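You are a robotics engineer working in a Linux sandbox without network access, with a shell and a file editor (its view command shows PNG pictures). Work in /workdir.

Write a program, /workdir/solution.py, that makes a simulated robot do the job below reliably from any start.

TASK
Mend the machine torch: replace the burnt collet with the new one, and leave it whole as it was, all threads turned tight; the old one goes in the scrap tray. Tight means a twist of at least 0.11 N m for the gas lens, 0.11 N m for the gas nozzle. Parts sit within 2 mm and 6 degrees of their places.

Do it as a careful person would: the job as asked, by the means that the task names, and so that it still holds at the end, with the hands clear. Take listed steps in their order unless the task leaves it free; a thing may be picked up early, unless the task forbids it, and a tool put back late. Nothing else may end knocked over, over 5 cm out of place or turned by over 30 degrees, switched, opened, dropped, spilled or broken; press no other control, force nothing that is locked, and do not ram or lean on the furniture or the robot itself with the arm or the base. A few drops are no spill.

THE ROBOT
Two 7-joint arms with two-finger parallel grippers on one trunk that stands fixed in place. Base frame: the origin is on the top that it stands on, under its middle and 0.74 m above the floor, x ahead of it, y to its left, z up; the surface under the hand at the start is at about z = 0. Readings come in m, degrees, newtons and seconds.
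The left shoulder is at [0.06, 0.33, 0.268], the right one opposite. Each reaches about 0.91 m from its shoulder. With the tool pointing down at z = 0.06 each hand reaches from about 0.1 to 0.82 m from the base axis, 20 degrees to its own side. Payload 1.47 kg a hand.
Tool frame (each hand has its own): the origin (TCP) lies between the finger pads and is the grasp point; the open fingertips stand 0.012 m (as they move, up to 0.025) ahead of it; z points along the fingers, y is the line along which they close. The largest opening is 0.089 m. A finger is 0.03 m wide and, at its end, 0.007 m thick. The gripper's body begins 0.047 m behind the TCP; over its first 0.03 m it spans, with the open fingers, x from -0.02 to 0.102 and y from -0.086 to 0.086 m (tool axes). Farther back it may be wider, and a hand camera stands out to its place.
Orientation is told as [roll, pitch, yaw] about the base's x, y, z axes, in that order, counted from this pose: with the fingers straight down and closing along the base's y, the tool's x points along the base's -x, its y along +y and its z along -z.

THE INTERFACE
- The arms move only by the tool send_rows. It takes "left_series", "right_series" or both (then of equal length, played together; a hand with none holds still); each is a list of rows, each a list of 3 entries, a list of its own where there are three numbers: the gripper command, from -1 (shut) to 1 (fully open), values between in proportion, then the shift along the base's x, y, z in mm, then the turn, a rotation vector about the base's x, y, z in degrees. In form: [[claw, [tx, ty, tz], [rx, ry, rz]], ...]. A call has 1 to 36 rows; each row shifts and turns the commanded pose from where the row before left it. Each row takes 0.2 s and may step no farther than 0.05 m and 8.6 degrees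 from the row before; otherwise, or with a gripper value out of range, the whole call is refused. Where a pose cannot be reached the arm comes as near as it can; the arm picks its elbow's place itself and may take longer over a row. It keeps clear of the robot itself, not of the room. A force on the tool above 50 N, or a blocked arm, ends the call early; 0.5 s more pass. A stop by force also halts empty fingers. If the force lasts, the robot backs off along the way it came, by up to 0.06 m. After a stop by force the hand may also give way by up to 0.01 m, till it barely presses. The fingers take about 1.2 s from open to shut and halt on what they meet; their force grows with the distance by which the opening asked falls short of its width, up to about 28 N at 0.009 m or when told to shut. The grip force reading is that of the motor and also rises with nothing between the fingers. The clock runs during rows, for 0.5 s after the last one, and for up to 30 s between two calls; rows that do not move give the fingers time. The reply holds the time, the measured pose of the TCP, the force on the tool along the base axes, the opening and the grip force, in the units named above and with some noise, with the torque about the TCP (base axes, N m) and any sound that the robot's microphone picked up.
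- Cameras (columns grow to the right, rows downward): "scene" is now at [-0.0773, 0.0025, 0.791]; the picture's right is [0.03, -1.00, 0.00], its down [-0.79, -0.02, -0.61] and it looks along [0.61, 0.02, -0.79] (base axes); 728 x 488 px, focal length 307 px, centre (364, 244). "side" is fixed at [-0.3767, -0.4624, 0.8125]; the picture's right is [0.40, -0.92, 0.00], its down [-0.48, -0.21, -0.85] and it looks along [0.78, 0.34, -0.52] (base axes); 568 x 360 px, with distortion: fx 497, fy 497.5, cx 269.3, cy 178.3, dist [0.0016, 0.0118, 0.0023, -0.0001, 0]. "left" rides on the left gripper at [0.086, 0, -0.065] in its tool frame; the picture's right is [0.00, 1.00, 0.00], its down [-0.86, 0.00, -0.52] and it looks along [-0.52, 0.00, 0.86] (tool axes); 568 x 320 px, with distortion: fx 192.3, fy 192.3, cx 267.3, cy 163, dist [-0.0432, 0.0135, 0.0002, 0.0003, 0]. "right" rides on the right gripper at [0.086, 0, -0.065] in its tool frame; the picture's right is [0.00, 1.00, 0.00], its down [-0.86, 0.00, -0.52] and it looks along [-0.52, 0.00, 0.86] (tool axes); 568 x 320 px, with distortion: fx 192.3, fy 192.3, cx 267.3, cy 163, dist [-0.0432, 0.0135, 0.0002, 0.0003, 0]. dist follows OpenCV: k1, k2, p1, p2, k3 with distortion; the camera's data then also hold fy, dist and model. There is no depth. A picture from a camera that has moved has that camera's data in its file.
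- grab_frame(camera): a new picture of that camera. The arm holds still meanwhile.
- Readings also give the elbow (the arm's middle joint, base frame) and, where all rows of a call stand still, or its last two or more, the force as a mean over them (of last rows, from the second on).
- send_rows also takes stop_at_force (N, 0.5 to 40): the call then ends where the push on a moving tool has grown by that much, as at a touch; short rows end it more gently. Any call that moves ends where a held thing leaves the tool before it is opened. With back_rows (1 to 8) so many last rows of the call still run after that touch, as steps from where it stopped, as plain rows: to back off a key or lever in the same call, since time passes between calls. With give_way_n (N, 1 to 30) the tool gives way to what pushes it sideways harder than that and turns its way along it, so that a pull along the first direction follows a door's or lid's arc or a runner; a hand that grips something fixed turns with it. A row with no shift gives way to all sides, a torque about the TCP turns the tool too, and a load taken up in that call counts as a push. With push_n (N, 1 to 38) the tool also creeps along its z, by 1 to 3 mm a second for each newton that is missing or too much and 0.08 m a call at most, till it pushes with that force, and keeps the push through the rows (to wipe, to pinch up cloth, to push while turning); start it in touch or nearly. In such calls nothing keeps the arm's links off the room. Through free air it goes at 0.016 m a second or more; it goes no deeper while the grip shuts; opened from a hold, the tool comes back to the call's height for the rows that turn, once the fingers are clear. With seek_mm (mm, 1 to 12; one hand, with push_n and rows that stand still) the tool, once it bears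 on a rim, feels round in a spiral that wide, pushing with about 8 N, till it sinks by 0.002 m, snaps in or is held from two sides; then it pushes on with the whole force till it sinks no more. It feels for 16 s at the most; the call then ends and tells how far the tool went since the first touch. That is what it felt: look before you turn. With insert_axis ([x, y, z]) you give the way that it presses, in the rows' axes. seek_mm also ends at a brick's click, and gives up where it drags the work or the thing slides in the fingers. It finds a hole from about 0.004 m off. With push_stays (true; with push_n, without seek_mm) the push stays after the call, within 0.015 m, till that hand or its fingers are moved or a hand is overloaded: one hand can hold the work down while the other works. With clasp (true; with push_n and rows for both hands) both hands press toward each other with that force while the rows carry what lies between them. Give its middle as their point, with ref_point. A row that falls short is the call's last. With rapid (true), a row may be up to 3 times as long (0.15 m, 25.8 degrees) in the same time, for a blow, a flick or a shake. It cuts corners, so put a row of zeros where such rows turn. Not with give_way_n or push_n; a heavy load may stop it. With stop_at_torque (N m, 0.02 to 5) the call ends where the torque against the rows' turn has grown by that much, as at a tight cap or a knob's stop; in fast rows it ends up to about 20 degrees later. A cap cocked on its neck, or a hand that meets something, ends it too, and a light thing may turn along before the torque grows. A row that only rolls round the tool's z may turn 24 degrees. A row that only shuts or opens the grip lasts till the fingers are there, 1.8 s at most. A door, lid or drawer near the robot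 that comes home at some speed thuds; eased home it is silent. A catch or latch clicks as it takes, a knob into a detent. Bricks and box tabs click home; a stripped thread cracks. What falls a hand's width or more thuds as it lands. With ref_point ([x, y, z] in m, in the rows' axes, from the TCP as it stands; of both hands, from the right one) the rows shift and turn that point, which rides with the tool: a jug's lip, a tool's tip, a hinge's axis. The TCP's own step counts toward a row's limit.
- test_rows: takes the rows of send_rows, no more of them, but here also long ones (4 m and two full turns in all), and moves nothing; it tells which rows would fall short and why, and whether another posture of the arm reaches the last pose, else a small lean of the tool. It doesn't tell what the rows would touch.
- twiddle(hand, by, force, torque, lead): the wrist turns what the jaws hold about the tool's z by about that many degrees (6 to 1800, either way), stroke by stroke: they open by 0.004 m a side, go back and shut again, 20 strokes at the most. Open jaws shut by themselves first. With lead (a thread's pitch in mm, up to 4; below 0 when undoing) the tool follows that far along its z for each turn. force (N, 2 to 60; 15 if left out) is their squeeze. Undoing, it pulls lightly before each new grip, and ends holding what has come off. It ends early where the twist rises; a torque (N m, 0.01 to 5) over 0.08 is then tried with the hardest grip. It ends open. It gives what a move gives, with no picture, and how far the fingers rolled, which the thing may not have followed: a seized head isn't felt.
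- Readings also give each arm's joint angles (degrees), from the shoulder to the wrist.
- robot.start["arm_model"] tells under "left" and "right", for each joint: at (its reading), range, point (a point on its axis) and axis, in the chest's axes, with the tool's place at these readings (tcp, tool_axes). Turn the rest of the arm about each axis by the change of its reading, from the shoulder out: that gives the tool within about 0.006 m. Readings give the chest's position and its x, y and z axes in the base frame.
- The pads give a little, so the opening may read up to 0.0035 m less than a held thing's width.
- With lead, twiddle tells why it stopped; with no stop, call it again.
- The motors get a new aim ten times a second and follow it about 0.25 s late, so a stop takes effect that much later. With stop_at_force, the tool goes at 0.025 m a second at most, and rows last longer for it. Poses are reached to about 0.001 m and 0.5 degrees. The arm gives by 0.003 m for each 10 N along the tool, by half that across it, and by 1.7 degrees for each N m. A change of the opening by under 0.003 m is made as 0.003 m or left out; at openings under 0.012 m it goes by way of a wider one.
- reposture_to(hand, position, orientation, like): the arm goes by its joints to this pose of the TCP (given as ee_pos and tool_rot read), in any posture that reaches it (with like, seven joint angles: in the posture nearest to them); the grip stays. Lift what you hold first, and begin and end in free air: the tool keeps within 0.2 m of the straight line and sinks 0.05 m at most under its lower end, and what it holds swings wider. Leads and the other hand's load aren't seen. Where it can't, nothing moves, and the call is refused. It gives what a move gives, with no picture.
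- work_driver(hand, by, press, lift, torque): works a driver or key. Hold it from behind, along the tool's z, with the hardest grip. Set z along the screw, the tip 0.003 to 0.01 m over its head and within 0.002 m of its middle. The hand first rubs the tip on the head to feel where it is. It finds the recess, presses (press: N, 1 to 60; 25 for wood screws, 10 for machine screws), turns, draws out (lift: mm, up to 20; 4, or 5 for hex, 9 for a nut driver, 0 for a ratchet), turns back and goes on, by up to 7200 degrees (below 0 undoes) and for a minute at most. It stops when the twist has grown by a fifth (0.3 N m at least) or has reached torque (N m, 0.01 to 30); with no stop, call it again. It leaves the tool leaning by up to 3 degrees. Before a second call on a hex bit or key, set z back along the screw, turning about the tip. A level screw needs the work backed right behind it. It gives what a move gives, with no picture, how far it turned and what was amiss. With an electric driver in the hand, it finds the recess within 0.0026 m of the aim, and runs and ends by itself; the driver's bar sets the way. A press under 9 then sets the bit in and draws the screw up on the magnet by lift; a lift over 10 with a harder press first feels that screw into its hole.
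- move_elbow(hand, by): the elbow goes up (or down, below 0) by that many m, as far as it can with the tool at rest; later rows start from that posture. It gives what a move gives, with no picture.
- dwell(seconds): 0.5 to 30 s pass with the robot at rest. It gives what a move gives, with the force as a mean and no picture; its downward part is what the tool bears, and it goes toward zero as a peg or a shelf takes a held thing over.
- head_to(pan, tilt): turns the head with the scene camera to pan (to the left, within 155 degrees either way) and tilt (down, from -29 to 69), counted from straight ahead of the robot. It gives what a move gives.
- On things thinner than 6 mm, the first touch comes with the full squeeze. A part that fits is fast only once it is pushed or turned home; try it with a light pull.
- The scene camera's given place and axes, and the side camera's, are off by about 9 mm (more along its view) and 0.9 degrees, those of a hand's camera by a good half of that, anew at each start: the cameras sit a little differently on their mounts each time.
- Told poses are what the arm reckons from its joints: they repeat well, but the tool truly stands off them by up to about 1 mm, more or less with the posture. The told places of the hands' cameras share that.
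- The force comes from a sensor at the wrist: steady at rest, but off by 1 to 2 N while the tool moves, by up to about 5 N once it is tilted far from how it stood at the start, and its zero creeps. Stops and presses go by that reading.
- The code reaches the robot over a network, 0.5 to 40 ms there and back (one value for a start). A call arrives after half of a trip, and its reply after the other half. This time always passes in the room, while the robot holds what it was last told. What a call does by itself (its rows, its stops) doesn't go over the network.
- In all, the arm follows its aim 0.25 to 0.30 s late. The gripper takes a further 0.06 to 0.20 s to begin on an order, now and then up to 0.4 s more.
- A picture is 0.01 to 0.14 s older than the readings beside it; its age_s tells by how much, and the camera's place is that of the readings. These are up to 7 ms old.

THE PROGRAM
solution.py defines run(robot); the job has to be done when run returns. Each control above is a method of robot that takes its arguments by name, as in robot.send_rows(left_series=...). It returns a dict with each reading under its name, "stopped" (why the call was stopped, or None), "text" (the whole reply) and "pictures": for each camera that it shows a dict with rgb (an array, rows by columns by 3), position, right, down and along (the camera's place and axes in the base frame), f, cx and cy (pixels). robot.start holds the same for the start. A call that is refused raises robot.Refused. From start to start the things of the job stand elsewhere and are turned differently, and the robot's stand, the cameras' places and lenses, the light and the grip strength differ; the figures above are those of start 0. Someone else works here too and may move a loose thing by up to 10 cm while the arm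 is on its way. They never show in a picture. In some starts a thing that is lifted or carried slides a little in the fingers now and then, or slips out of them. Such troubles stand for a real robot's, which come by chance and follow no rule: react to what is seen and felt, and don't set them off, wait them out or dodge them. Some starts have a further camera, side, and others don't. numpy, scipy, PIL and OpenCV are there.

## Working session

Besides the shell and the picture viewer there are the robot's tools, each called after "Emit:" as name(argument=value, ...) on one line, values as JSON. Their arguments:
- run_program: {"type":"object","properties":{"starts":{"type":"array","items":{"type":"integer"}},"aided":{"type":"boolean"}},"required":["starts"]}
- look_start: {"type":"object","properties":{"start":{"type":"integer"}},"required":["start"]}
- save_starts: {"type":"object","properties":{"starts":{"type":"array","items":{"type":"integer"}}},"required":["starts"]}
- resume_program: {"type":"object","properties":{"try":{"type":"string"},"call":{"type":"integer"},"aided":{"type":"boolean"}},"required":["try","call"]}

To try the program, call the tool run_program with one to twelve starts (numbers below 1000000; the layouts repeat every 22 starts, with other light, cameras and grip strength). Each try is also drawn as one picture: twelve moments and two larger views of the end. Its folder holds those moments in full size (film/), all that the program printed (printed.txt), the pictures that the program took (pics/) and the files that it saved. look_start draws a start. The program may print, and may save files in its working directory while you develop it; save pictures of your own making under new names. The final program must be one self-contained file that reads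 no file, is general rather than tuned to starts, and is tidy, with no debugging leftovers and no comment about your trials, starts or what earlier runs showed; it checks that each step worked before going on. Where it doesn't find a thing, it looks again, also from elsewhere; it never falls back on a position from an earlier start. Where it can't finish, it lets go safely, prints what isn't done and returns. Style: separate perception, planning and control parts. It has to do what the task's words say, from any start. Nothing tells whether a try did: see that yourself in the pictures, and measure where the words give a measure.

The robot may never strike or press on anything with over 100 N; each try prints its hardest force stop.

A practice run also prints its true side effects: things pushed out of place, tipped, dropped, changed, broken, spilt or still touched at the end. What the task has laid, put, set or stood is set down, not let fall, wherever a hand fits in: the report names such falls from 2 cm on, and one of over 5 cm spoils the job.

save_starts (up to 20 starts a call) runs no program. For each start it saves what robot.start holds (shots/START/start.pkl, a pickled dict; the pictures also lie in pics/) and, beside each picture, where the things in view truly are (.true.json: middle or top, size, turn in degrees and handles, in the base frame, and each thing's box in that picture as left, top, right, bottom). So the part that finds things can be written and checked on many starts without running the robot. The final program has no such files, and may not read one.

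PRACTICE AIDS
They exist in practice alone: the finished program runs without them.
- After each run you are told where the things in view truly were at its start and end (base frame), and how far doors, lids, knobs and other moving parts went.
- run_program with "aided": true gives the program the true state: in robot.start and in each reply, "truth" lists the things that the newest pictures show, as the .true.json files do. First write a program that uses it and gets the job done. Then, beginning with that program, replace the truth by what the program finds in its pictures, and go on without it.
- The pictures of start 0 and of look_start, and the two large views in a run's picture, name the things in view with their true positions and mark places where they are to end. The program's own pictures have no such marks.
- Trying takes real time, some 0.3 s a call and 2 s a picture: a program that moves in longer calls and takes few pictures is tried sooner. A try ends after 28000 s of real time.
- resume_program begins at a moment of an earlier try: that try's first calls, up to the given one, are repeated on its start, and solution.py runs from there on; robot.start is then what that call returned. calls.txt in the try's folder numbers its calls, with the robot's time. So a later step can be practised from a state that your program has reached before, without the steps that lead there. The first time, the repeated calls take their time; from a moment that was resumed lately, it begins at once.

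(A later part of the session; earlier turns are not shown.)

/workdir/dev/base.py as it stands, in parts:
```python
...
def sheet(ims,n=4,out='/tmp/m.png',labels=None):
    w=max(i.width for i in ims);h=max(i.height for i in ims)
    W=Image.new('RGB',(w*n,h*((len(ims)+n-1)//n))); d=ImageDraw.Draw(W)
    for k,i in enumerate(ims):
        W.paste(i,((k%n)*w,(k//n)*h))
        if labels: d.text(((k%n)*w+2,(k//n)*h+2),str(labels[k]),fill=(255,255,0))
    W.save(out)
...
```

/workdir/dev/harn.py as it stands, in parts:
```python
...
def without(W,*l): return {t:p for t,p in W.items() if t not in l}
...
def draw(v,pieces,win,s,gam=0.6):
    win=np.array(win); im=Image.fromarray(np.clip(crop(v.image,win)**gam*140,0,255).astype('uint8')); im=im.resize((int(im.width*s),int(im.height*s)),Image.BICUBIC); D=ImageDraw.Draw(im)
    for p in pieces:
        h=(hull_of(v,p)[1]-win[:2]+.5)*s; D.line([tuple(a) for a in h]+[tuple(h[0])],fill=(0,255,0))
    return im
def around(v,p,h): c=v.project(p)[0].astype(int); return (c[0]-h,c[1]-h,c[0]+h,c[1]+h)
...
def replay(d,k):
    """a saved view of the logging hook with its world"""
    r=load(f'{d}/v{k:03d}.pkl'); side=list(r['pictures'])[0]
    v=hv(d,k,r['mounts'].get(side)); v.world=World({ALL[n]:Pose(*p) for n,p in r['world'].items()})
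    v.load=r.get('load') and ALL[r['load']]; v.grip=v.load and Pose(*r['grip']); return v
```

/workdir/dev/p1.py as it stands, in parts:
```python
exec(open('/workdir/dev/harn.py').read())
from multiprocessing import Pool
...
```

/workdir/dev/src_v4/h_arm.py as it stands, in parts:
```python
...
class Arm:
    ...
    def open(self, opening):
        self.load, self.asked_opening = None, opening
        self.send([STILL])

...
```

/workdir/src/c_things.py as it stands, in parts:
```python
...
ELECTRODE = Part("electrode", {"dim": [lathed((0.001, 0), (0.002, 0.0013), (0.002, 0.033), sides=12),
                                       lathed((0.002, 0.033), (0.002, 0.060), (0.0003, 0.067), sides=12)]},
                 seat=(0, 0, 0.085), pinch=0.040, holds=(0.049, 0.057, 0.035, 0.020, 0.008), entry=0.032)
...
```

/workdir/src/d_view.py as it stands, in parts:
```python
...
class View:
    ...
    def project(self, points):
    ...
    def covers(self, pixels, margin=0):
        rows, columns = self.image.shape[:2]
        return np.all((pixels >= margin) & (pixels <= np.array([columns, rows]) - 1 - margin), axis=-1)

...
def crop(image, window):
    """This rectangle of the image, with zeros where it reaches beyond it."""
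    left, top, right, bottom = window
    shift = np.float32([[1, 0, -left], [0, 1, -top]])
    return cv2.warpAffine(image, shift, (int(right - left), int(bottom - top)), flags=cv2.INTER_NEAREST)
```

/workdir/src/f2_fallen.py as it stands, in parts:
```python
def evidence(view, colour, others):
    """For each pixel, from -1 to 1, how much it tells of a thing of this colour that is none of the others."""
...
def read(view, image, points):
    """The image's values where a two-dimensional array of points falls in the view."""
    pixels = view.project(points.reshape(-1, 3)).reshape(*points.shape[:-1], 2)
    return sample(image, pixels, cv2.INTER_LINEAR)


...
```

```bash
cd /workdir && grep -E "DROP|Trying|\*|MOVED|heard|Done|stopped|out of reach" runs/027_start501/log.txt | grep -v "changed by as much" | sed -n '25,110p' | sed -E 's/ j \[[^]]*\]//' | cut -c1-210
```

```text
   * find_part False electrode cpu 0.1
   * find_part False electrode cpu 0.1
   * find_part False electrode cpu 0.1
   * find_part False electrode cpu 0.0
   * find_part True electrode at [0.5988 0.1817 0.0278] yaw -171.4 lean 33.8 ERR [266.2   3.7  49.6] tyaw 141.0 ttilt 90 cpu 10.0
   MOVED wire guide [0.585, 0.186, 0.035] [0.402, 0.172, 0.096] -25.0 33
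   * check_grip None electrode at [0.3952 0.1774 0.0833] yaw 179.9 lean 0.3 ERR [ 80.   -6.6 110.8] tyaw 141.0 ttilt 90 cpu 0.0
   * refine True spares holder at [0.373  0.1322 0.    ] yaw 44.5 lean 0.0 ERR [-2.  -1.8  0. ] tyaw 45.0 ttilt 0 cpu 0.3
Trying again, since the electrode has left the fingers.
   MOVED wire guide [0.402, 0.172, 0.096] [0.4, 0.167, 0.056] -45.0 88
   * MISSES wire guide at [0.5951 0.1775 0.    ] yaw -30.0 lean 0.0 ERR [184.2  16.8 -21.1] tyaw -45.0 ttilt 88
   * find_loose False wire guide at [0.5951 0.1775 0.    ] yaw -30.0 lean 0.0 ERR [184.2  16.8 -21.1] tyaw -45.0 ttilt 88 cpu 0.0
   * MISSES gas lens at [0.5251 0.1075 0.    ] yaw -15.0 lean 0.0 ERR [-0.9 -0.5 -0. ] tyaw -8.0 ttilt 0
   * find_loose False gas lens at [0.5251 0.1075 0.    ] yaw -15.0 lean 0.0 ERR [-0.9 -0.5 -0. ] tyaw -8.0 ttilt 0 cpu 0.0
   * find_part False electrode cpu 0.1
   * find_part False electrode cpu 0.1
   * MISSES wire guide at [0.5951 0.1775 0.    ] yaw -30.0 lean 0.0 ERR [184.2  16.8 -21.1] tyaw -45.0 ttilt 88
   * find_loose False wire guide at [0.5951 0.1775 0.    ] yaw -30.0 lean 0.0 ERR [184.2  16.8 -21.1] tyaw -45.0 ttilt 88 cpu 0.0
   * find_part False electrode cpu 0.2
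   * find_part False electrode cpu 0.2
   * MISSES wire guide at [0.5951 0.1775 0.    ] yaw -30.0 lean 0.0 ERR [184.2  16.8 -21.1] tyaw -45.0 ttilt 88
   * find_loose False wire guide at [0.5951 0.1775 0.    ] yaw -30.0 lean 0.0 ERR [184.2  16.8 -21.1] tyaw -45.0 ttilt 88 cpu 0.0
   * find_part False electrode cpu 0.2
   * find_part False electrode cpu 0.1
   * find_part False electrode cpu 0.1
   * MISSES new collet at [0.4382 0.0552 0.    ] yaw 0.0 lean 0.0 ERR [-2.8 -1.8 -0.5] tyaw 124.0 ttilt 0
   * find_loose False new collet at [0.4382 0.0552 0.    ] yaw 0.0 lean 0.0 ERR [-2.8 -1.8 -0.5] tyaw 124.0 ttilt 0 cpu 0.0
   * find_part False electrode cpu 0.1
   * MISSES wire guide at [0.5951 0.1775 0.    ] yaw -30.0 lean 0.0 ERR [184.2  16.8 -21.1] tyaw -45.0 ttilt 88
   * find_loose False wire guide at [0.5951 0.1775 0.    ] yaw -30.0 lean 0.0 ERR [184.2  16.8 -21.1] tyaw -45.0 ttilt 88 cpu 0.0
   * find_part False electrode cpu 0.1
   * MISSES wire guide at [0.5951 0.1775 0.    ] yaw -30.0 lean 0.0 ERR [184.2  16.8 -21.1] tyaw -45.0 ttilt 88
   * find_loose False wire guide at [0.5951 0.1775 0.    ] yaw -30.0 lean 0.0 ERR [184.2  16.8 -21.1] tyaw -45.0 ttilt 88 cpu 0.0
   * find_part False electrode cpu 0.1
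   * find_part False electrode cpu 0.2
   * MISSES wire guide at [0.5951 0.1775 0.    ] yaw -30.0 lean 0.0 ERR [184.2  16.8 -21.1] tyaw -45.0 ttilt 88
   * find_loose False wire guide at [0.5951 0.1775 0.    ] yaw -30.0 lean 0.0 ERR [184.2  16.8 -21.1] tyaw -45.0 ttilt 88 cpu 0.0
   * find_part False electrode cpu 0.1
   * MISSES wire guide at [0.5951 0.1775 0.    ] yaw -30.0 lean 0.0 ERR [184.2  16.8 -21.1] tyaw -45.0 ttilt 88
   * find_loose False wire guide at [0.5951 0.1775 0.    ] yaw -30.0 lean 0.0 ERR [184.2  16.8 -21.1] tyaw -45.0 ttilt 88 cpu 0.0
   * find_part False electrode cpu 0.2
   * find_part False electrode cpu 0.2
   * find_part False electrode cpu 0.1
   * find_part False electrode cpu 0.1
   * MISSES wire guide at [0.5951 0.1775 0.    ] yaw -30.0 lean 0.0 ERR [184.2  16.8 -21.1] tyaw -45.0 ttilt 88
   * find_loose False wire guide at [0.5951 0.1775 0.    ] yaw -30.0 lean 0.0 ERR [184.2  16.8 -21.1] tyaw -45.0 ttilt 88 cpu 0.0
   * find_part False electrode cpu 0.1
      l go/follow/send2 45 t 909.0 p [0.1421, 0.3626, 0.3203] e [0. 0. 0.] r [0.2, -0.2, 139.2] F [1.1, 0.6, 0.4] Tz -0.01 w 0.018 left hand out of reach, approached as far as the arm can: row 1 (row 1: the arm
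      l go/follow/send2 19 t 909.8 p [0.142, 0.3626, 0.3203] e [0. 0. 0.] r [0.2, -0.2, 139.3] F [1.0, 0.5, 0.4] Tz 0.0 w 0.018 left hand out of reach, approached as far as the arm can: row 1 (row 1: the arm wo
Trying again, since the arm has fallen short.
   * MISSES wire guide at [0.5951 0.1775 0.    ] yaw -30.0 lean 0.0 ERR [184.2  16.8 -21.1] tyaw -45.0 ttilt 88
   * find_loose False wire guide at [0.5951 0.1775 0.    ] yaw -30.0 lean 0.0 ERR [184.2  16.8 -21.1] tyaw -45.0 ttilt 88 cpu 0.0
   * MISSES gas lens at [0.5251 0.1075 0.    ] yaw -15.0 lean 0.0 ERR [-0.9 -0.5 -0. ] tyaw -8.0 ttilt 0
   * find_loose False gas lens at [0.5251 0.1075 0.    ] yaw -15.0 lean 0.0 ERR [-0.9 -0.5 -0. ] tyaw -8.0 ttilt 0 cpu 0.0
   * find_part False electrode cpu 0.1
   * find_part False electrode cpu 0.1
   * MISSES wire guide at [0.5951 0.1775 0.    ] yaw -30.0 lean 0.0 ERR [184.2  16.8 -21.1] tyaw -45.0 ttilt 88
   * find_loose False wire guide at [0.5951 0.1775 0.    ] yaw -30.0 lean 0.0 ERR [184.2  16.8 -21.1] tyaw -45.0 ttilt 88 cpu 0.0
   * find_part False electrode cpu 0.2
   * find_part False electrode cpu 0.1
   * MISSES wire guide at [0.5951 0.1775 0.    ] yaw -30.0 lean 0.0 ERR [184.2  16.8 -21.1] tyaw -45.0 ttilt 88
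   * find_loose False wire guide at [0.5951 0.1775 0.    ] yaw -30.0 lean 0.0 ERR [184.2  16.8 -21.1] tyaw -45.0 ttilt 88 cpu 0.0
   * find_part False electrode cpu 0.2
   * find_part False electrode cpu 0.1
   * find_part False electrode cpu 0.1
   * find_part False electrode cpu 0.1
   * find_part False electrode cpu 0.2
   * MISSES new collet at [0.4382 0.0552 0.    ] yaw 0.0 lean 0.0 ERR [-2.8 -1.8 -0.5] tyaw 124.0 ttilt 0
   * find_loose False new collet at [0.4382 0.0552 0.    ] yaw 0.0 lean 0.0 ERR [-2.8 -1.8 -0.5] tyaw 124.0 ttilt 0 cpu 0.0
   * find_part False electrode cpu 0.1
   * MISSES wire guide at [0.5951 0.1775 0.    ] yaw -30.0 lean 0.0 ERR [184.2  16.8 -21.1] tyaw -45.0 ttilt 88
   * find_loose False wire guide at [0.5951 0.1775 0.    ] yaw -30.0 lean 0.0 ERR [184.2  16.8 -21.1] tyaw -45.0 ttilt 88 cpu 0.0
   * find_part False electrode cpu 0.1
   * MISSES wire guide at [0.5951 0.1775 0.    ] yaw -30.0 lean 0.0 ERR [184.2  16.8 -21.1] tyaw -45.0 ttilt 88
   * find_loose False wire guide at [0.5951 0.1775 0.    ] yaw -30.0 lean 0.0 ERR [184.2  16.8 -21.1] tyaw -45.0 ttilt 88 cpu 0.0
   * find_part False electrode cpu 0.2
   * MISSES wire guide at [0.5951 0.1775 0.    ] yaw -30.0 lean 0.0 ERR [184.2  16.8 -21.1] tyaw -45.0 ttilt 88
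   * find_loose False wire guide at [0.5951 0.1775 0.    ] yaw -30.0 lean 0.0 ERR [184.2  16.8 -21.1] tyaw -45.0 ttilt 88 cpu 0.0
   * find_part False electrode cpu 0.1
   * MISSES wire guide at [0.5951 0.1775 0.    ] yaw -30.0 lean 0.0 ERR [184.2  16.8 -21.1] tyaw -45.0 ttilt 88
   * find_loose False wire guide at [0.5951 0.1775 0.    ] yaw -30.0 lean 0.0 ERR [184.2  16.8 -21.1] tyaw -45.0 ttilt 88 cpu 0.0
   * find_part False electrode cpu 0.1
   * find_part False electrode cpu 0.1
   * MISSES wire guide at [0.5951 0.1775 0.    ] yaw -30.0 lean 0.0 ERR [184.2  16.8 -21.1] tyaw -45.0 ttilt 88
   * find_loose False wire guide at [0.5951 0.1775 0.    ] yaw -30.0 lean 0.0 ERR [184.2  16.8 -21.1] tyaw -45.0 ttilt 88 cpu 0.0
   * find_part False electrode cpu 0.1
```

```bash
cd /workdir && grep -E "DROP|Trying|\*|MOVED|heard|Done|   v0" runs/027_start501/log.txt | head -75 | sed -E 's/ j \[[^]]*\]//' | cut -c1-170; cat > /tmp/g1.py <<'E'
exec(open('/workdir/dev/harn.py').read())
d='/workdir/runs/027_start501'
ims=[];labs=[]
c=np.array([0.315,0.184,0.006])
for k in range(18,34):
    v=replay(d,k)
    if not v.covers(v.project(c)[0],10): continue
    w=around(v,c,45)
    ims.append(draw(v,[],w,3)); labs.append(f'{k}')
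    e=np.dstack([crop(evidence(v,col,v.world.without(ELECTRODE)),w) for col in ('wiry','wiry','violet')])
    ims.append(Image.fromarray(((e+1)*127).astype('uint8')).resize((270,270))); labs.append('')
sheet(ims,6,labels=labs)
E
python3 /tmp/g1.py
```

```text
   v001 scene find_torch
   v002 scene find_torch
   * find_loose True leaflet at [0.4602 0.5469 0.    ] yaw 36.1 lean 0.0 ERR [-2.8 -1.1 -0.5] tyaw 35.0 ttilt 0 cpu 0.9
   * find_torch None torch at [0.5083 0.2568 0.    ] yaw 40.0 lean 0.0 ERR [-4.7 -8.2] cpu 6.1
   v003 left use
   v004 left use
   v005 left use
   v006 left use
   v007 left use
   * calibrate True torch at [0.5118 0.2633 0.    ] yaw 44.5 lean 0.0 ERR [-1.2 -1.7] cpu 10.5
   * find_loose True leaflet at [0.4631 0.5547 0.    ] yaw 36.2 lean 0.0 ERR [ 0.1  6.7 -0.5] tyaw 35.0 ttilt 0 cpu 1.0
   * find_loose True scrap tray at [ 0.2945  0.193  -0.    ] yaw 32.7 lean 0.0 ERR [-3.5 -0.  -0.5] tyaw 33.0 ttilt 0 cpu 2.8
   * find_loose True spares holder at [0.372  0.1329 0.    ] yaw 44.6 lean 0.0 ERR [-3.  -1.1  0. ] tyaw 45.0 ttilt 0 cpu 3.4
   * find_loose True slotted block at [ 0.4736  0.0151 -0.    ] yaw 54.1 lean 0.0 ERR [-3.4 -1.9 -0.5] tyaw 54.0 ttilt 0 cpu 1.5
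   * find_loose True new collet at [0.4382 0.0552 0.    ] yaw 0.0 lean 0.0 ERR [-2.8 -1.8 -0.5] tyaw 124.0 ttilt 0 cpu 1.1
   v008 left approach
   * refine True torch at [0.5113 0.2633 0.    ] yaw 44.4 lean 0.0 ERR [-1.7 -1.7] cpu 0.2
   v009 left carry
   * check_grip None wire guide at [0.5945 0.1765 0.0816] yaw -29.9 lean 0.1 ERR [-0.4 -2.2  0.5] tyaw -30.0 ttilt 0 cpu 0.3
   v010 left put
Done: take the wire guide off.
   v011 left approach
   * refine True torch at [0.5116 0.2634 0.    ] yaw 44.6 lean 0.0 ERR [-1.4 -1.6] cpu 0.1
   v012 left carry
   * check_grip None gas nozzle at [0.664  0.2469 0.0823] yaw 74.9 lean 0.1 ERR [-1.  -2.   0.3] tyaw 96.0 ttilt 0 cpu 0.3
   v013 left put
Done: unscrew the gas nozzle.
   v014 left approach
   * refine True torch at [0.5119 0.2631 0.    ] yaw 44.7 lean 0.0 ERR [-1.1 -1.9] cpu 0.1
   v015 left carry
   * check_grip None gas lens at [0.524  0.1088 0.0816] yaw -15.2 lean 0.1 ERR [-1.  -1.2  0.6] tyaw -8.0 ttilt 0 cpu 0.3
   v016 left put
Done: unscrew the gas lens.
   v017 left approach
   * refine True torch at [0.512 0.263 0.   ] yaw 44.7 lean 0.0 ERR [-1. -2.] cpu 0.1
DROP electrode [0.4284 0.1874 0.1418]
      l go/follow/send2 3 t 264.9 p [0.4069, 0.1681, 0.1758] e [-0.2 -0.2 -0. ] r [0.1, 0.1, 149.4] F [0.7, 0.1, -0.6] Tz 0.01 w 0.0161 heard: thud
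Trying again, since the electrode has left the fingers.
   v018 left look_at
   v019 left look_at
   v020 left look_at
   v021 left look_at
   v022 left look_at
   v023 left look_at
   * find_part False electrode cpu 0.1
   v024 left look_at
   v025 left look_at
   v026 left look_at
   * find_part False electrode cpu 0.2
   v027 left look_at
   v028 left look_at
   v029 left look_at
   v030 left look_at
   v031 left look_at
   v032 left look_at
   * find_part False electrode cpu 0.2
   v033 left look_at
   v034 left look_at
   v035 left look_at
   v036 left look_at
   v037 left look_at
   v038 left look_at
   * find_part False electrode cpu 0.1
   v039 left look_at
   v040 left look_at
   v041 left look_at
   * find_part False electrode cpu 0.1
   v042 left look_at
   v043 left look_at
   v044 left look_at
   v045 left look_at
   v046 left look_at
   v047 left look_at
   * find_part False electrode cpu 0.1
   v048 left look_at
```

View /tmp/m.png

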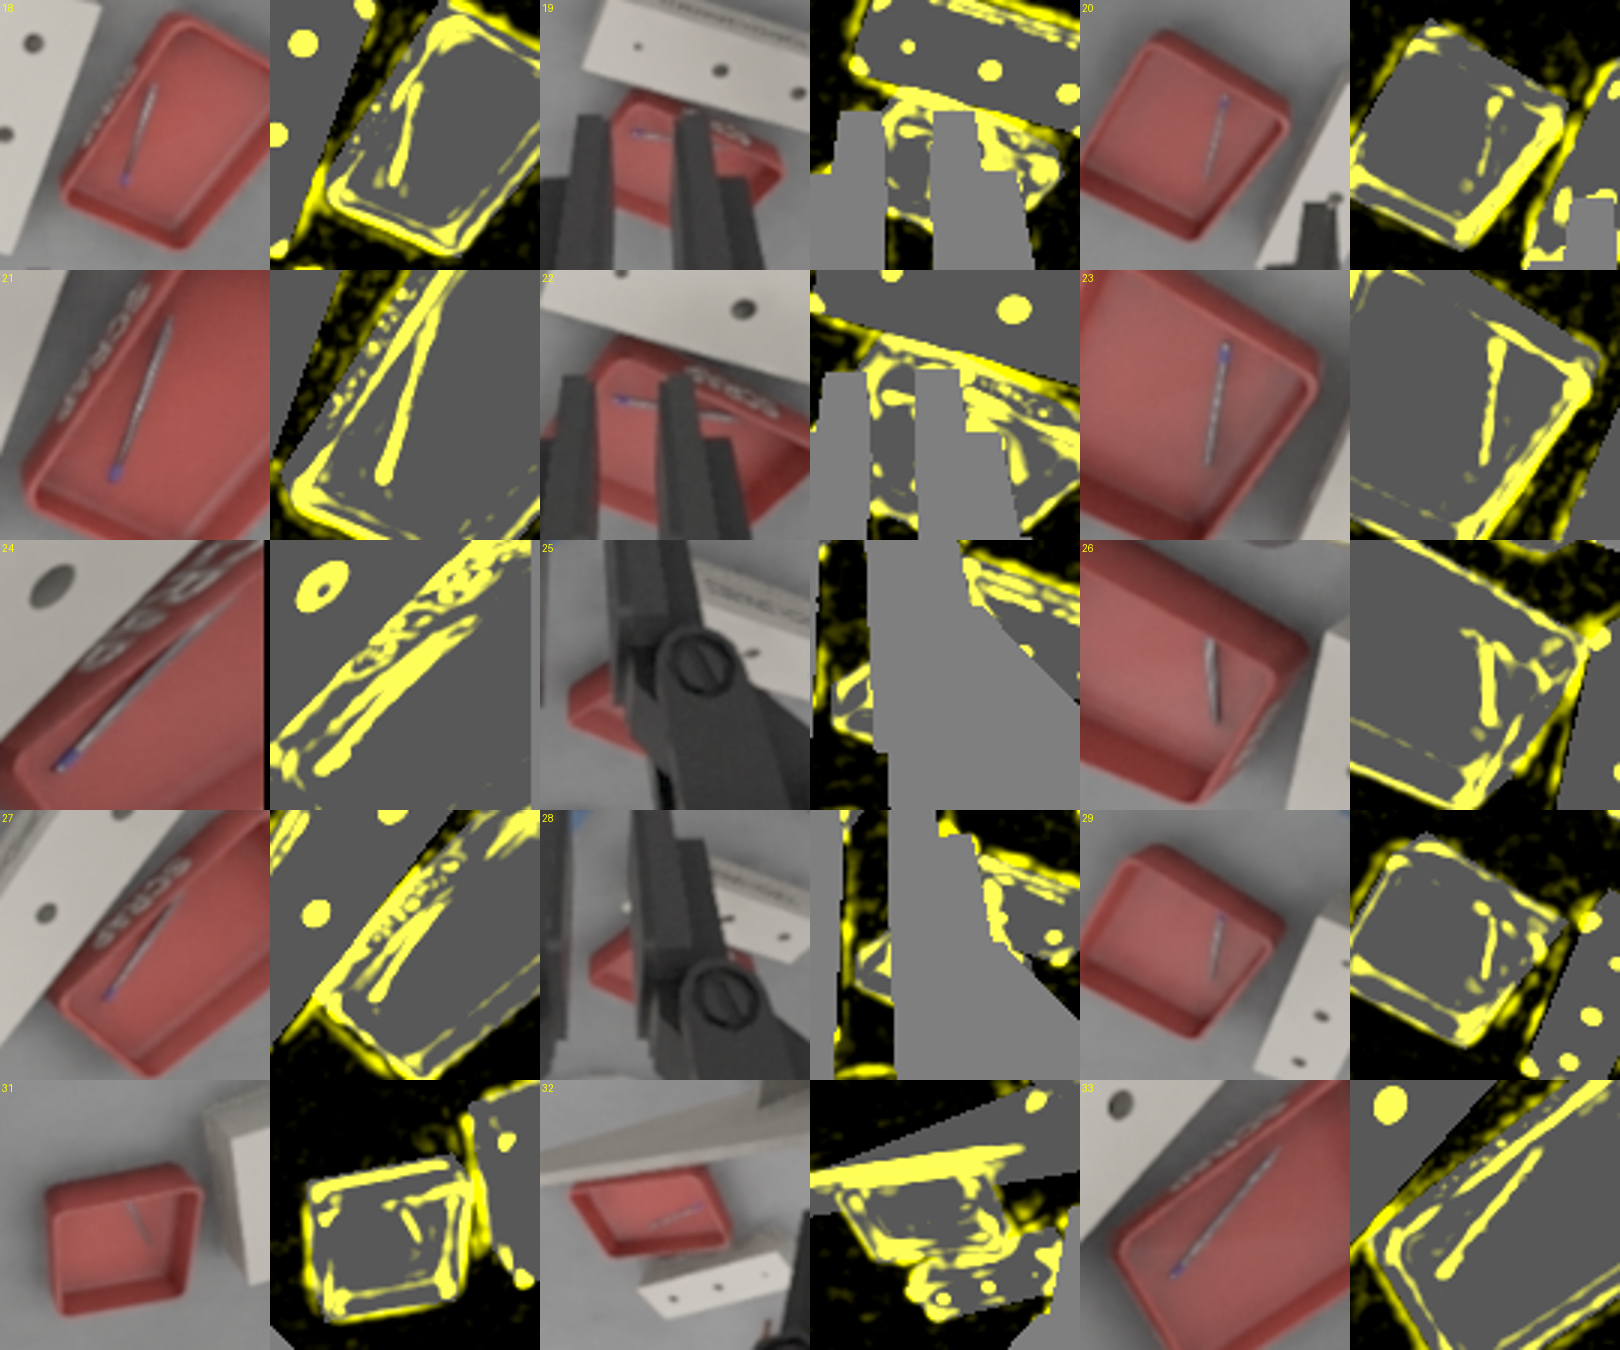

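```bash
cd /workdir && cat > dev/ev.sh <<'E'
#!/bin/bash
# ev.sh run from-pattern n : events only
grep -A2000 -m1 -E "$2" /workdir/runs/$1/log.txt | grep -E "DROP|Trying|Stopped|While|\*|MOVED|heard|Done|stopped|out of reach|shut_on|/open" | sed -E 's/ j \[[^]]*\]//; s/\((right|left) hand\): the force on the tool changed by as much as was asked.*/TOUCH/; s#/follow/send2?##; s#/send2##; s/ e \[[^]]*\]//; s/ Tz [-0-9.]*//; s/ cpu.*//' | head -${3:-60} | cut -c1-${4:-175}
E
chmod +x dev/ev.sh; dev/ev.sh 027_start506 "DROP electrode" 12; echo; dev/ev.sh 027_start510 "DROP electrode" 62
```

```text
DROP electrode [ 0.4623 -0.0756  0.1465]
      r go 3 t 530.8 p [0.547, -0.0787, 0.2103] r [-2.2, -0.3, -150.9] F [-0.2, -0.6, 0.9] w 0.016 heard: thud
Trying again, since the electrode has left the fingers.
      r free_hand/open 1 t 533.1 p [0.5468, -0.0789, 0.2099] r [-2.2, -0.3, -151.0] F [0.0, -0.6, 0.7] w 0.012 
   * find_part True electrode at [ 0.6546 -0.1479  0.002 ] yaw 170.4 lean 90.0 ERR [-0.4  0.1  0. ] tyaw 80.0 ttilt 90
Stopped, since no hand can take the electrode where it has to go.

DROP electrode [ 0.5088 -0.0678  0.1418]
      r go 3 t 404.6 p [0.5091, -0.0673, 0.1454] r [-0.2, -0.1, -151.0] F [-0.4, 0.2, -0.1] w 0.016 heard: thud, thud
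Trying again, since the electrode has left the fingers.
      r free_hand/open 1 t 406.9 p [0.5091, -0.0678, 0.1454] r [-0.2, -0.1, -151.0] F [-0.3, 0.3, -0.1] w 0.012 
   * find_part True electrode at [ 0.4832 -0.0638  0.032 ] yaw 175.2 lean 90.0 ERR [-3.2  1.   0. ] tyaw 86.0 ttilt 90
      r approach/open 1 t 449.3 p [0.498, -0.052, 0.148] r [-0.1, -0.2, -54.5] F [-0.2, 0.5, -0.3] w 0.024 
      r feel 4 t 457.0 p [0.4342, -0.0588, 0.0547] r [-0.1, 0.1, 175.4] F [-0.1, 0.4, 0.1] w 0.024 stopped in row 4 TOUCH
      r pick/shut_on 1 t 458.5 p [0.4342, -0.0588, 0.0548] r [-0.1, 0.1, 175.4] F [0.0, 0.0, 0.5] w 0.0035 
      r feel 16 t 465.4 p [0.2345, -0.1175, 0.0869] r [-0.2, 0.1, 145.4] F [0.1, 0.2, 0.6] w 0.0 stopped in row 5 (right hand): the held thing left the tool; the commanded pos
Trying again, since the electrode has left the fingers.
      r free_hand/open 1 t 466.5 p [0.2342, -0.1175, 0.0873] r [-0.2, 0.1, 145.4] F [-0.2, 0.2, 0.2] w 0.012 
   * find_part True electrode at [ 0.3355 -0.1719  0.002 ] yaw 167.9 lean 90.0 ERR [-3.4  1.2  0. ] tyaw -99.0 ttilt 90
      r approach/open 1 t 506.6 p [0.3207, -0.1558, 0.1132] r [0.0, 0.2, -54.5] F [-0.2, 0.1, -0.1] w 0.024 
      r feel 4 t 514.6 p [0.2876, -0.1629, 0.0246] r [0.1, 0.0, 169.6] F [-1.3, 0.1, 2.9] w 0.024 stopped in row 4 TOUCH
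      r pick/shut_on 1 t 516.0 p [0.2873, -0.163, 0.0245] r [0.1, -0.1, 169.6] F [-0.1, 0.5, -0.1] w 0.004 
      r feel 11 t 529.2 p [0.26, -0.1373, 0.0244] r [0.2, -0.1, -40.6] F [-0.7, 0.3, 0.5] w 0.004 stopped in row 7 TOUCH
      r put/open 1 t 530.4 p [0.2601, -0.1371, 0.0247] r [0.2, -0.1, -40.6] F [0.0, 0.5, 0.7] w 0.024 
   * find_part True electrode at [ 0.2222 -0.1051  0.002 ] yaw -45.9 lean 90.0 ERR [ 0.7 -1.9  0. ] tyaw 49.0 ttilt 90
      r approach/open 1 t 572.1 p [0.2106, -0.0912, 0.1218] r [0.0, -0.2, -31.1] F [-0.2, 0.3, -0.4] w 0.024 
      r feel 4 t 577.9 p [0.2659, -0.1421, 0.0279] r [0.4, 44.8, -40.3] F [-0.1, 0.7, 0.4] w 0.024 stopped in row 4 TOUCH
      r pick/shut_on 1 t 579.2 p [0.2659, -0.1421, 0.0279] r [0.4, 44.8, -40.3] F [-0.4, 0.7, -0.4] w 0.004 
   * check_grip None electrode at [ 0.5085 -0.068   0.0817] yaw -60.4 lean 0.1 ERR [-1.5  0.1  1.2] tyaw -45.0 ttilt 0
   * refine True spares holder at [ 0.4596 -0.0678  0.    ] yaw -1.1 lean 0.0 ERR [-0.4  2.2  0. ] tyaw 0.0 ttilt 0
   * check_grip None electrode at [ 0.5099 -0.0696  0.0478] yaw -60.6 lean 0.2 ERR [-1.1 -0.5  1.3] tyaw -45.0 ttilt 1
   * refine True spares holder at [ 0.4597 -0.0681  0.    ] yaw -1.5 lean 0.0 ERR [-0.3  1.9  0. ] tyaw 0.0 ttilt 0
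      r feel 9 t 597.0 p [0.4979, -0.0457, 0.064] r [-0.3, -45.1, -60.9] F [-0.6, -0.5, 0.6] w 0.004 stopped in row 7 TOUCH
      r put/open 1 t 598.1 p [0.4979, -0.0457, 0.0639] r [-0.3, -45.1, -60.9] F [-0.5, -0.2, 0.2] w 0.024 
Done: pull the electrode out.
      r approach/open 1 t 601.6 p [0.4856, -0.0245, 0.1112] r [-0.3, -45.1, -60.9] F [-0.3, -0.6, 0.0] w 0.0328 
   * refine True torch at [ 0.6497 -0.0752  0.    ] yaw -1.0 lean 0.0 ERR [-0.3 -0.2]
      r pick/shut_on 1 t 611.6 p [0.6493, -0.0747, 0.1326] r [0.1, -0.2, -150.8] F [-0.2, 0.1, 0.1] w 0.012 
      r feel 7 t 612.8 p [0.65, -0.0747, 0.1522] r [0.1, -0.2, -150.8] F [-0.3, -0.1, -0.5] w 0.0 stopped in row 5 (right hand): the held thing left the tool; the commanded po
Trying again, since the burnt collet has left the fingers.
      r free_hand/open 1 t 614.0 p [0.6499, -0.0746, 0.1522] r [0.1, -0.2, -150.8] F [-0.2, 0.0, -0.2] w 0.012 
   * find_part True burnt collet at [ 0.6497 -0.0752  0.086 ] yaw -1.0 lean 0.0 ERR [-0.3 -0.2 -0.5] tyaw 9.0 ttilt 0
      r approach/open 1 t 643.3 p [0.6408, -0.0589, 0.2141] r [0.1, 0.0, -61.7] F [-0.2, -0.3, 0.0] w 0.0328 
   * refine True torch at [ 0.6494 -0.0755  0.    ] yaw -1.0 lean 0.0 ERR [-0.6 -0.5]
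      r pick/shut_on 1 t 651.6 p [0.6494, -0.0755, 0.1324] r [-0.2, 0.0, -166.0] F [0.1, 0.1, -0.3] w 0.0127 
   * check_grip None burnt collet at [0.44   0.0527 0.0815] yaw 75.0 lean 0.0 ERR [-0.  -0.3 -0. ] tyaw 85.0 ttilt 0
   * refine True scrap tray at [ 0.4393  0.0486 -0.    ] yaw -0.8 lean 0.0 ERR [-0.7 -1.4 -0.5] tyaw 0.0 ttilt 0
      r feel 11 t 664.1 p [0.439, 0.0488, 0.0508] r [0.0, 0.0, -90.1] F [-0.3, -0.2, 0.2] w 0.0127 stopped in row 6 TOUCH
      r put/open 1 t 665.2 p [0.439, 0.0488, 0.0507] r [0.0, 0.0, -90.1] F [-0.4, 0.0, 0.0] w 0.0328 
Done: put the burnt collet in the scrap tray.
      r approach/open 1 t 667.0 p [0.439, 0.0483, 0.0711] r [0.0, 0.0, -90.1] F [-0.2, 0.1, -0.1] w 0.0328 
   * refine True new collet at [ 0.6135  0.0356 -0.    ] yaw 0.0 lean 0.0 ERR [-0.5 -0.4 -0.5] tyaw -58.0 ttilt 0
      r pick/shut_on 1 t 675.6 p [0.6134, 0.0351, 0.0464] r [0.0, 0.0, -165.0] F [0.0, -0.2, 0.1] w 0.012 
DROP new collet [0.6129 0.0355 0.0926]
      r go 3 t 680.1 p [0.6226, 0.0075, 0.1732] r [0.1, 0.3, -161.5] F [0.0, -0.2, 0.5] w 0.0245 heard: thud
Trying again, since the new collet has left the fingers.
      r free_hand/open 1 t 682.4 p [0.6223, 0.0079, 0.1717] r [0.1, 0.1, -161.5] F [-0.2, -0.1, -0.6] w 0.012 
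   * find_part True new collet at [0.6195 0.0363 0.0042] yaw 13.5 lean 84.0 ERR [-0.5 -0.1  0.8] tyaw -72.0 ttilt 85
      r approach/open 1 t 724.0 p [0.6262, 0.0554, 0.1152] r [0.1, -0.1, -52.2] F [0.1, 0.1, -0.5] w 0.0328 
      r pick/shut_on 1 t 733.2 p [0.6446, 0.0421, 0.0252] r [0.1, 0.1, -166.2] F [0.2, 0.3, 0.1] w 0.012 
      r feel 11 t 745.5 p [0.2536, -0.1335, 0.0262] r [-0.1, 0.2, 133.7] F [0.1, 0.1, 0.3] w 0.012 stopped in row 6 TOUCH
      r put/open 1 t 746.8 p [0.2535, -0.1335, 0.0262] r [-0.1, 0.2, 133.7] F [0.0, 0.2, -0.2] w 0.0325 
   * find_part True new collet at [ 0.236  -0.1147  0.0042] yaw -46.3 lean 84.0 ERR [-0.3 -0.8  0.8] tyaw -133.0 ttilt 85
   * calibrate True torch at [ 0.6501 -0.0733  0.    ] yaw 1.4 lean 0.0 ERR [0.1 1.7]
      l approach/open 1 t 809.5 p [0.6119, -0.0493, 0.2298] r [0.2, 0.0, -109.5] F [-0.1, -0.2, 0.2] w 0.0328 
      l feel 6 t 818.9 p [0.2563, -0.136, 0.0288] r [0.0, -35.1, 133.9] F [-0.4, 0.0, 1.4] w 0.0328 stopped in row 6 TOUCH
      l pick/shut_on 1 t 820.2 p [0.2563, -0.1362, 0.0292] r [0.0, -35.0, 133.9] F [-0.4, -1.1, 1.6] w 0.012 
Trying again, since the new collet can't be put down from this grasp.
Trying again, since the new collet can't be put down from this grasp.
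```

```bash
cd /workdir && dev/ev.sh 027_start502 "DROP electrode" 48; echo; dev/ev.sh 027_start504 "DROP electrode" 48
```

```text
DROP electrode [ 0.5444 -0.0229  0.1463]
      r go 3 t 474.4 p [0.6012, -0.0249, 0.2101] r [-0.1, -0.2, -150.3] F [0.4, 0.4, -0.2] w 0.016 heard: thud
Trying again, since the electrode has left the fingers.
      r free_hand/open 1 t 476.7 p [0.601, -0.0251, 0.2107] r [-0.1, -0.2, -150.3] F [0.3, 0.2, -0.1] w 0.012 
   * find_part False electrode
   * find_part False electrode
   * find_part False electrode
   * find_part True electrode at [ 0.6382 -0.1273  0.0204] yaw -154.4 lean 49.8
      r approach/open 1 t 561.0 p [0.6315, -0.0955, 0.1391] r [0.3, 0.0, -64.4] F [0.9, 0.3, -0.2] w 0.0239 
   * MISSES electrode at [ 0.6382 -0.1273  0.0204] yaw -154.4 lean 49.8 ERR [ 111.2 -172.7   40. ] tyaw -47.0 ttilt 90
Trying again, since the electrode is not where it was.
   * find_part True electrode at [ 0.64   -0.1493  0.0242] yaw -14.7 lean 8.2
      r approach/open 1 t 606.3 p [0.621, -0.1135, 0.1374] r [0.1, -0.1, -65.3] F [0.7, 0.4, -0.1] w 0.0239 
      r pick/shut_on 1 t 617.6 p [0.6345, -0.1559, 0.0888] r [-6.5, -4.7, 106.3] F [0.8, 0.3, 1.0] w 0.0 
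Trying again, since the fingers have missed the electrode.
      r free_hand/open 1 t 618.8 p [0.6343, -0.1559, 0.0885] r [-6.5, -4.7, 106.3] F [0.7, 0.2, 0.0] w 0.012 
   * find_part False electrode at [ 0.64   -0.1493  0.0242] yaw -14.7 lean 8.2
   * find_part True electrode at [ 0.5006 -0.0014  0.002 ] yaw 41.7 lean 90.0 ERR [1.4 1.  0. ] tyaw -47.0 ttilt 90
      r approach/open 1 t 690.4 p [0.5, 0.017, 0.1482] r [0.2, 0.0, -48.0] F [0.9, 0.5, 0.0] w 0.0239 
      r feel 4 t 697.3 p [0.5152, 0.0124, 0.0253] r [0.0, -0.2, -137.3] F [0.7, 0.5, 0.6] w 0.0239 stopped in row 4 TOUCH
      r pick/shut_on 1 t 698.6 p [0.5153, 0.0123, 0.0261] r [0.0, -0.2, -137.4] F [1.0, 0.0, 1.6] w 0.0032 
Trying again, since the electrode has left the fingers.
      r free_hand/open 1 t 701.1 p [0.5148, 0.0124, 0.0401] r [0.0, -0.2, -137.3] F [1.1, 0.5, 0.1] w 0.012 
   * find_part True electrode at [ 0.5013 -0.0021  0.002 ] yaw 44.2 lean 90.0 ERR [3.  1.5 0. ] tyaw -48.0 ttilt 90
   * calibrate True torch at [ 0.6    -0.0251  0.    ] yaw 0.0 lean 0.0 ERR [-1.  -0.1]
      l approach/open 1 t 785.4 p [0.6009, -0.0251, 0.2292] r [0.3, -0.3, -108.5] F [0.7, -0.9, -0.2] w 0.0101 
      l feel 4 t 795.2 p [0.5161, 0.0114, 0.0251] r [0.0, -0.2, 42.5] F [0.6, -0.7, 0.2] w 0.0101 stopped in row 4 TOUCH
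      l pick/shut_on 1 t 796.4 p [0.5161, 0.0114, 0.025] r [0.0, -0.2, 42.5] F [0.8, -0.8, -0.2] w 0.004 
      l feel 11 t 808.3 p [0.1971, -0.094, 0.0249] r [0.0, -0.3, 72.6] F [0.8, -0.8, 0.1] w 0.0036 stopped in row 6 TOUCH
      l put/open 1 t 809.5 p [0.1971, -0.0941, 0.025] r [0.0, -0.3, 72.6] F [1.2, -1.0, 0.1] w 0.0239 
   * find_part True electrode at [ 0.1906 -0.1141  0.002 ] yaw 71.6 lean 90.0 ERR [1.1 2.7 0. ] tyaw -17.0 ttilt 90
      r approach/open 1 t 847.5 p [0.1988, -0.6286, 0.4176] r [0.0, 0.0, -154.0] F [0.9, 0.3, 0.0] w 0.0239 
      r feel 4 t 856.9 p [0.2064, -0.0638, 0.0295] r [-0.6, -34.9, -107.0] F [1.8, 0.2, 1.1] w 0.0239 stopped in row 4 TOUCH
      r pick/shut_on 1 t 858.4 p [0.2064, -0.0638, 0.0294] r [-0.6, -34.9, -107.0] F [1.9, 0.1, 0.3] w 0.004 
   * check_grip None electrode at [ 0.4594 -0.02    0.0824] yaw -44.9 lean 0.9 ERR [-0.3  0.4  2.9] tyaw 179.0 ttilt 2
   * refine True spares holder at [ 0.4106 -0.0195  0.    ] yaw -0.3 lean 0.0 ERR [0.6 0.5 0. ] tyaw 0.0 ttilt 0
   * check_grip None electrode at [ 0.4596 -0.02    0.0479] yaw -44.9 lean 0.9 ERR [-0.   0.4  2.4] tyaw 179.0 ttilt 2
   * refine True spares holder at [ 0.4104 -0.0196  0.    ] yaw -0.4 lean 0.0 ERR [0.4 0.4 0. ] tyaw 0.0 ttilt 0
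      r feel 9 t 877.3 p [0.4407, 0.0002, 0.061] r [1.6, 55.1, 136.4] F [2.9, -0.1, 1.3] w 0.004 stopped in row 7 TOUCH
      r put/open 1 t 878.4 p [0.4407, 0.0002, 0.061] r [1.6, 55.1, 136.4] F [2.6, -0.3, 0.9] w 0.0239 
      r approach/open 1 t 881.4 p [0.4202, 0.0206, 0.1095] r [1.6, 55.1, 136.4] F [2.5, -0.3, 0.6] w 0.0239 
   * refine True spares holder at [ 0.4104 -0.0198  0.    ] yaw -0.5 lean 0.0 ERR [0.4 0.2 0. ] tyaw 0.0 ttilt 0
   * measure_lean True electrode at [ 0.4601 -0.0201  0.006 ] yaw -0.5 lean 0.4 ERR [ 0.9  0.8 -0.5] tyaw 179.0 ttilt 0
      r pick/shut_on 1 t 897.7 p [0.4588, -0.0199, 0.07] r [0.3, 0.6, -89.2] F [0.9, 0.3, 0.3] w 0.004 
   * check_grip None electrode at [ 0.6    -0.0249  0.1421] yaw -58.8 lean 0.3 ERR [-0.1  0.1 -0.4] tyaw 119.0 ttilt 0
   * refine True torch at [ 0.6011 -0.0247  0.    ] yaw -0.5 lean 0.0 ERR [0.1 0.3]
      r feel 11 t 912.6 p [0.6012, -0.0235, 0.1485] r [0.2, 0.1, -149.3] F [0.6, 0.4, 0.9] w 0.004 stopped in row 10 TOUCH
      r put/open 1 t 913.8 p [0.6012, -0.0236, 0.1484] r [0.2, 0.1, -149.3] F [1.0, 0.7, 0.2] w 0.0239 

DROP electrode [ 0.5369 -0.0216  0.1456]
      r go 3 t 457.6 p [0.6219, -0.0242, 0.2104] r [0.0, 0.0, -150.8] F [0.5, 0.2, 0.4] w 0.016 heard: thud
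Trying again, since the electrode has left the fingers.
      r free_hand/open 1 t 459.9 p [0.6217, -0.0244, 0.2106] r [0.0, -0.1, -150.8] F [0.3, 0.5, 0.3] w 0.012 
   * find_part True electrode at [ 0.5609 -0.0655  0.002 ] yaw -27.2 lean 90.0 ERR [-0.1  0.7  0. ] tyaw 59.0 ttilt 90
      r approach/open 1 t 516.8 p [0.6394, -0.0092, 0.2281] r [0.1, -0.1, -57.5] F [0.4, 0.3, 0.5] w 0.0239 
      r feel 4 t 525.5 p [0.6217, -0.1013, 0.0255] r [-0.1, -0.1, 150.0] F [0.2, 0.2, 1.1] w 0.0239 stopped in row 4 TOUCH
      r pick/shut_on 1 t 527.5 p [0.6226, -0.1013, 0.0283] r [-0.1, -0.1, 150.0] F [0.7, 0.5, 1.5] w 0.0 stopped in row 1 (right hand): the held thing left the tool; the comma
Trying again, since the fingers have missed the electrode.
      r free_hand/open 1 t 528.7 p [0.6227, -0.1011, 0.0287] r [-0.1, -0.2, 150.0] F [0.2, 0.6, 2.0] w 0.012 
   MOVED pointed tungsten electrode [0.59, -0.083, 0.002] [0.593, -0.077, 0.002] -120.0 90
   * find_part True electrode at [ 0.565  -0.0617  0.002 ] yaw -28.9 lean 90.0
      r approach/open 1 t 582.6 p [0.4974, -0.0054, 0.1486] r [-0.2, 0.1, -50.4] F [0.3, 0.4, 0.5] w 0.0239 
      r feel 4 t 591.2 p [0.5606, -0.059, 0.0253] r [-0.2, 0.0, 151.0] F [0.3, 0.3, 1.0] w 0.0239 stopped in row 4 TOUCH
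      r pick/shut_on 1 t 593.1 p [0.5612, -0.0588, 0.0281] r [-0.3, 0.2, 151.0] F [0.4, 0.6, 1.8] w 0.0 stopped in row 1 (right hand): the held thing left the tool; the comman
Trying again, since the fingers have missed the electrode.
      r free_hand/open 1 t 594.2 p [0.5612, -0.0589, 0.028] r [-0.3, 0.2, 151.0] F [0.5, 0.6, 0.5] w 0.012 
   * find_part True electrode at [ 0.5667 -0.0596  0.002 ] yaw -32.2 lean 90.0
   * calibrate True torch at [ 0.65   -0.0243  0.    ] yaw 0.9 lean 0.0 ERR [-0.   0.7]
      l approach/open 1 t 675.3 p [0.6326, -0.0143, 0.2297] r [0.2, 0.0, -105.9] F [-0.1, 0.4, 0.1] w 0.0237 
      l feel 4 t 682.4 p [0.5618, -0.0571, 0.0245] r [0.0, -0.2, 150.6] F [-0.4, 0.4, 0.5] w 0.0237 stopped in row 4 TOUCH
      l pick/shut_on 1 t 683.9 p [0.5629, -0.0574, 0.0272] r [0.0, 0.0, 150.6] F [0.2, 0.4, 4.2] w 0.0 
Trying again, since the fingers have missed the electrode.
      l free_hand/open 1 t 685.5 p [0.5629, -0.0573, 0.0271] r [-0.1, 0.0, 150.6] F [-0.1, 0.3, 0.0] w 0.012 
   * find_part True electrode at [ 0.5688 -0.0581  0.002 ] yaw -25.6 lean 90.0 ERR [3.5 1.3 0. ] tyaw 61.0 ttilt 90
      r approach/open 1 t 744.8 p [0.1994, -0.6291, 0.4175] r [0.2, 0.0, -154.8] F [0.0, 0.4, 0.3] w 0.0239 
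      r feel 4 t 753.1 p [0.5646, -0.0553, 0.0252] r [0.2, 0.1, 152.4] F [-0.1, 0.3, 1.3] w 0.0239 stopped in row 4 TOUCH
      r pick/shut_on 1 t 754.5 p [0.5642, -0.0576, 0.0259] r [0.4, 0.1, 152.0] F [-2.4, -2.3, 2.9] w 0.0036 
      r feel 4 t 755.2 p [0.5645, -0.056, 0.0327] r [0.1, 0.1, 152.4] F [0.2, 0.5, 0.3] w 0.0 stopped in row 2 (right hand): the held thing left the tool; the commanded pose i
Trying again, since the electrode has left the fingers.
      r free_hand/open 1 t 756.1 p [0.5643, -0.056, 0.0326] r [0.2, 0.1, 152.4] F [0.2, 0.5, 0.7] w 0.012 
   * find_part True electrode at [ 0.5672 -0.0596  0.002 ] yaw -34.3 lean 90.0 ERR [ 1.1 -0.6  0. ] tyaw 59.0 ttilt 90
      l approach/open 1 t 817.7 p [0.1987, 0.6295, 0.4178] r [-0.3, -0.2, 155.6] F [-0.2, 0.1, 0.1] w 0.0239 
      l pick/shut_on 1 t 828.6 p [0.5637, -0.0571, 0.0244] r [-0.1, 0.0, 149.5] F [-0.8, 0.0, 2.0] w 0.0041 
      l feel 11 t 842.1 p [0.2221, -0.1919, 0.024] r [-0.1, -0.1, 149.6] F [-0.3, 0.4, 0.4] w 0.0041 stopped in row 7 TOUCH
      l put/open 1 t 843.2 p [0.2223, -0.1919, 0.0244] r [-0.1, 0.0, 149.6] F [-0.3, 0.8, 1.2] w 0.0237 
   * find_part True electrode at [ 0.2255 -0.1937  0.002 ] yaw -26.8 lean 90.0 ERR [0.9 1.2 0. ] tyaw 60.0 ttilt 90
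      r approach/open 1 t 892.7 p [0.1997, -0.6292, 0.4179] r [0.1, 0.1, -155.0] F [0.1, 0.4, 0.9] w 0.0239 
      r feel 4 t 901.3 p [0.2718, -0.219, 0.0292] r [0.1, -34.9, 151.2] F [0.3, 0.3, 0.7] w 0.0239 stopped in row 4 TOUCH
      r pick/shut_on 1 t 902.6 p [0.2717, -0.219, 0.0291] r [0.1, -34.9, 151.2] F [0.3, 0.7, -0.4] w 0.0041 
   * check_grip None electrode at [ 0.509  -0.0199  0.0813] yaw -45.8 lean 0.4 ERR [ 0.3 -0.   0.8] tyaw -5.0 ttilt 0
   * refine True spares holder at [ 0.4595 -0.0188  0.    ] yaw -0.6 lean 0.0 ERR [0.5 1.2 0. ] tyaw 0.0 ttilt 0
   * check_grip None electrode at [ 0.5088 -0.0195  0.0475] yaw -45.7 lean 0.4 ERR [0.  0.4 1. ] tyaw -5.0 ttilt 0
   * refine True spares holder at [ 0.459  -0.0188  0.    ] yaw -0.5 lean 0.0 ERR [0.  1.2 0. ] tyaw 0.0 ttilt 0
      r feel 9 t 918.4 p [0.49, 0.0004, 0.0595] r [0.2, 54.7, 134.4] F [1.0, -0.4, 2.7] w 0.0041 stopped in row 7 TOUCH
      r put/open 1 t 919.6 p [0.49, 0.0004, 0.0594] r [0.2, 54.7, 134.4] F [0.5, -0.3, 2.1] w 0.0239 
      r approach/open 1 t 922.8 p [0.4695, 0.0208, 0.1098] r [0.2, 54.7, 134.4] F [0.7, -0.2, 2.2] w 0.0239 
   * refine True spares holder at [ 0.4586 -0.0193  0.    ] yaw -0.8 lean 0.0 ERR [-0.4  0.7  0. ] tyaw 0.0 ttilt 0
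```

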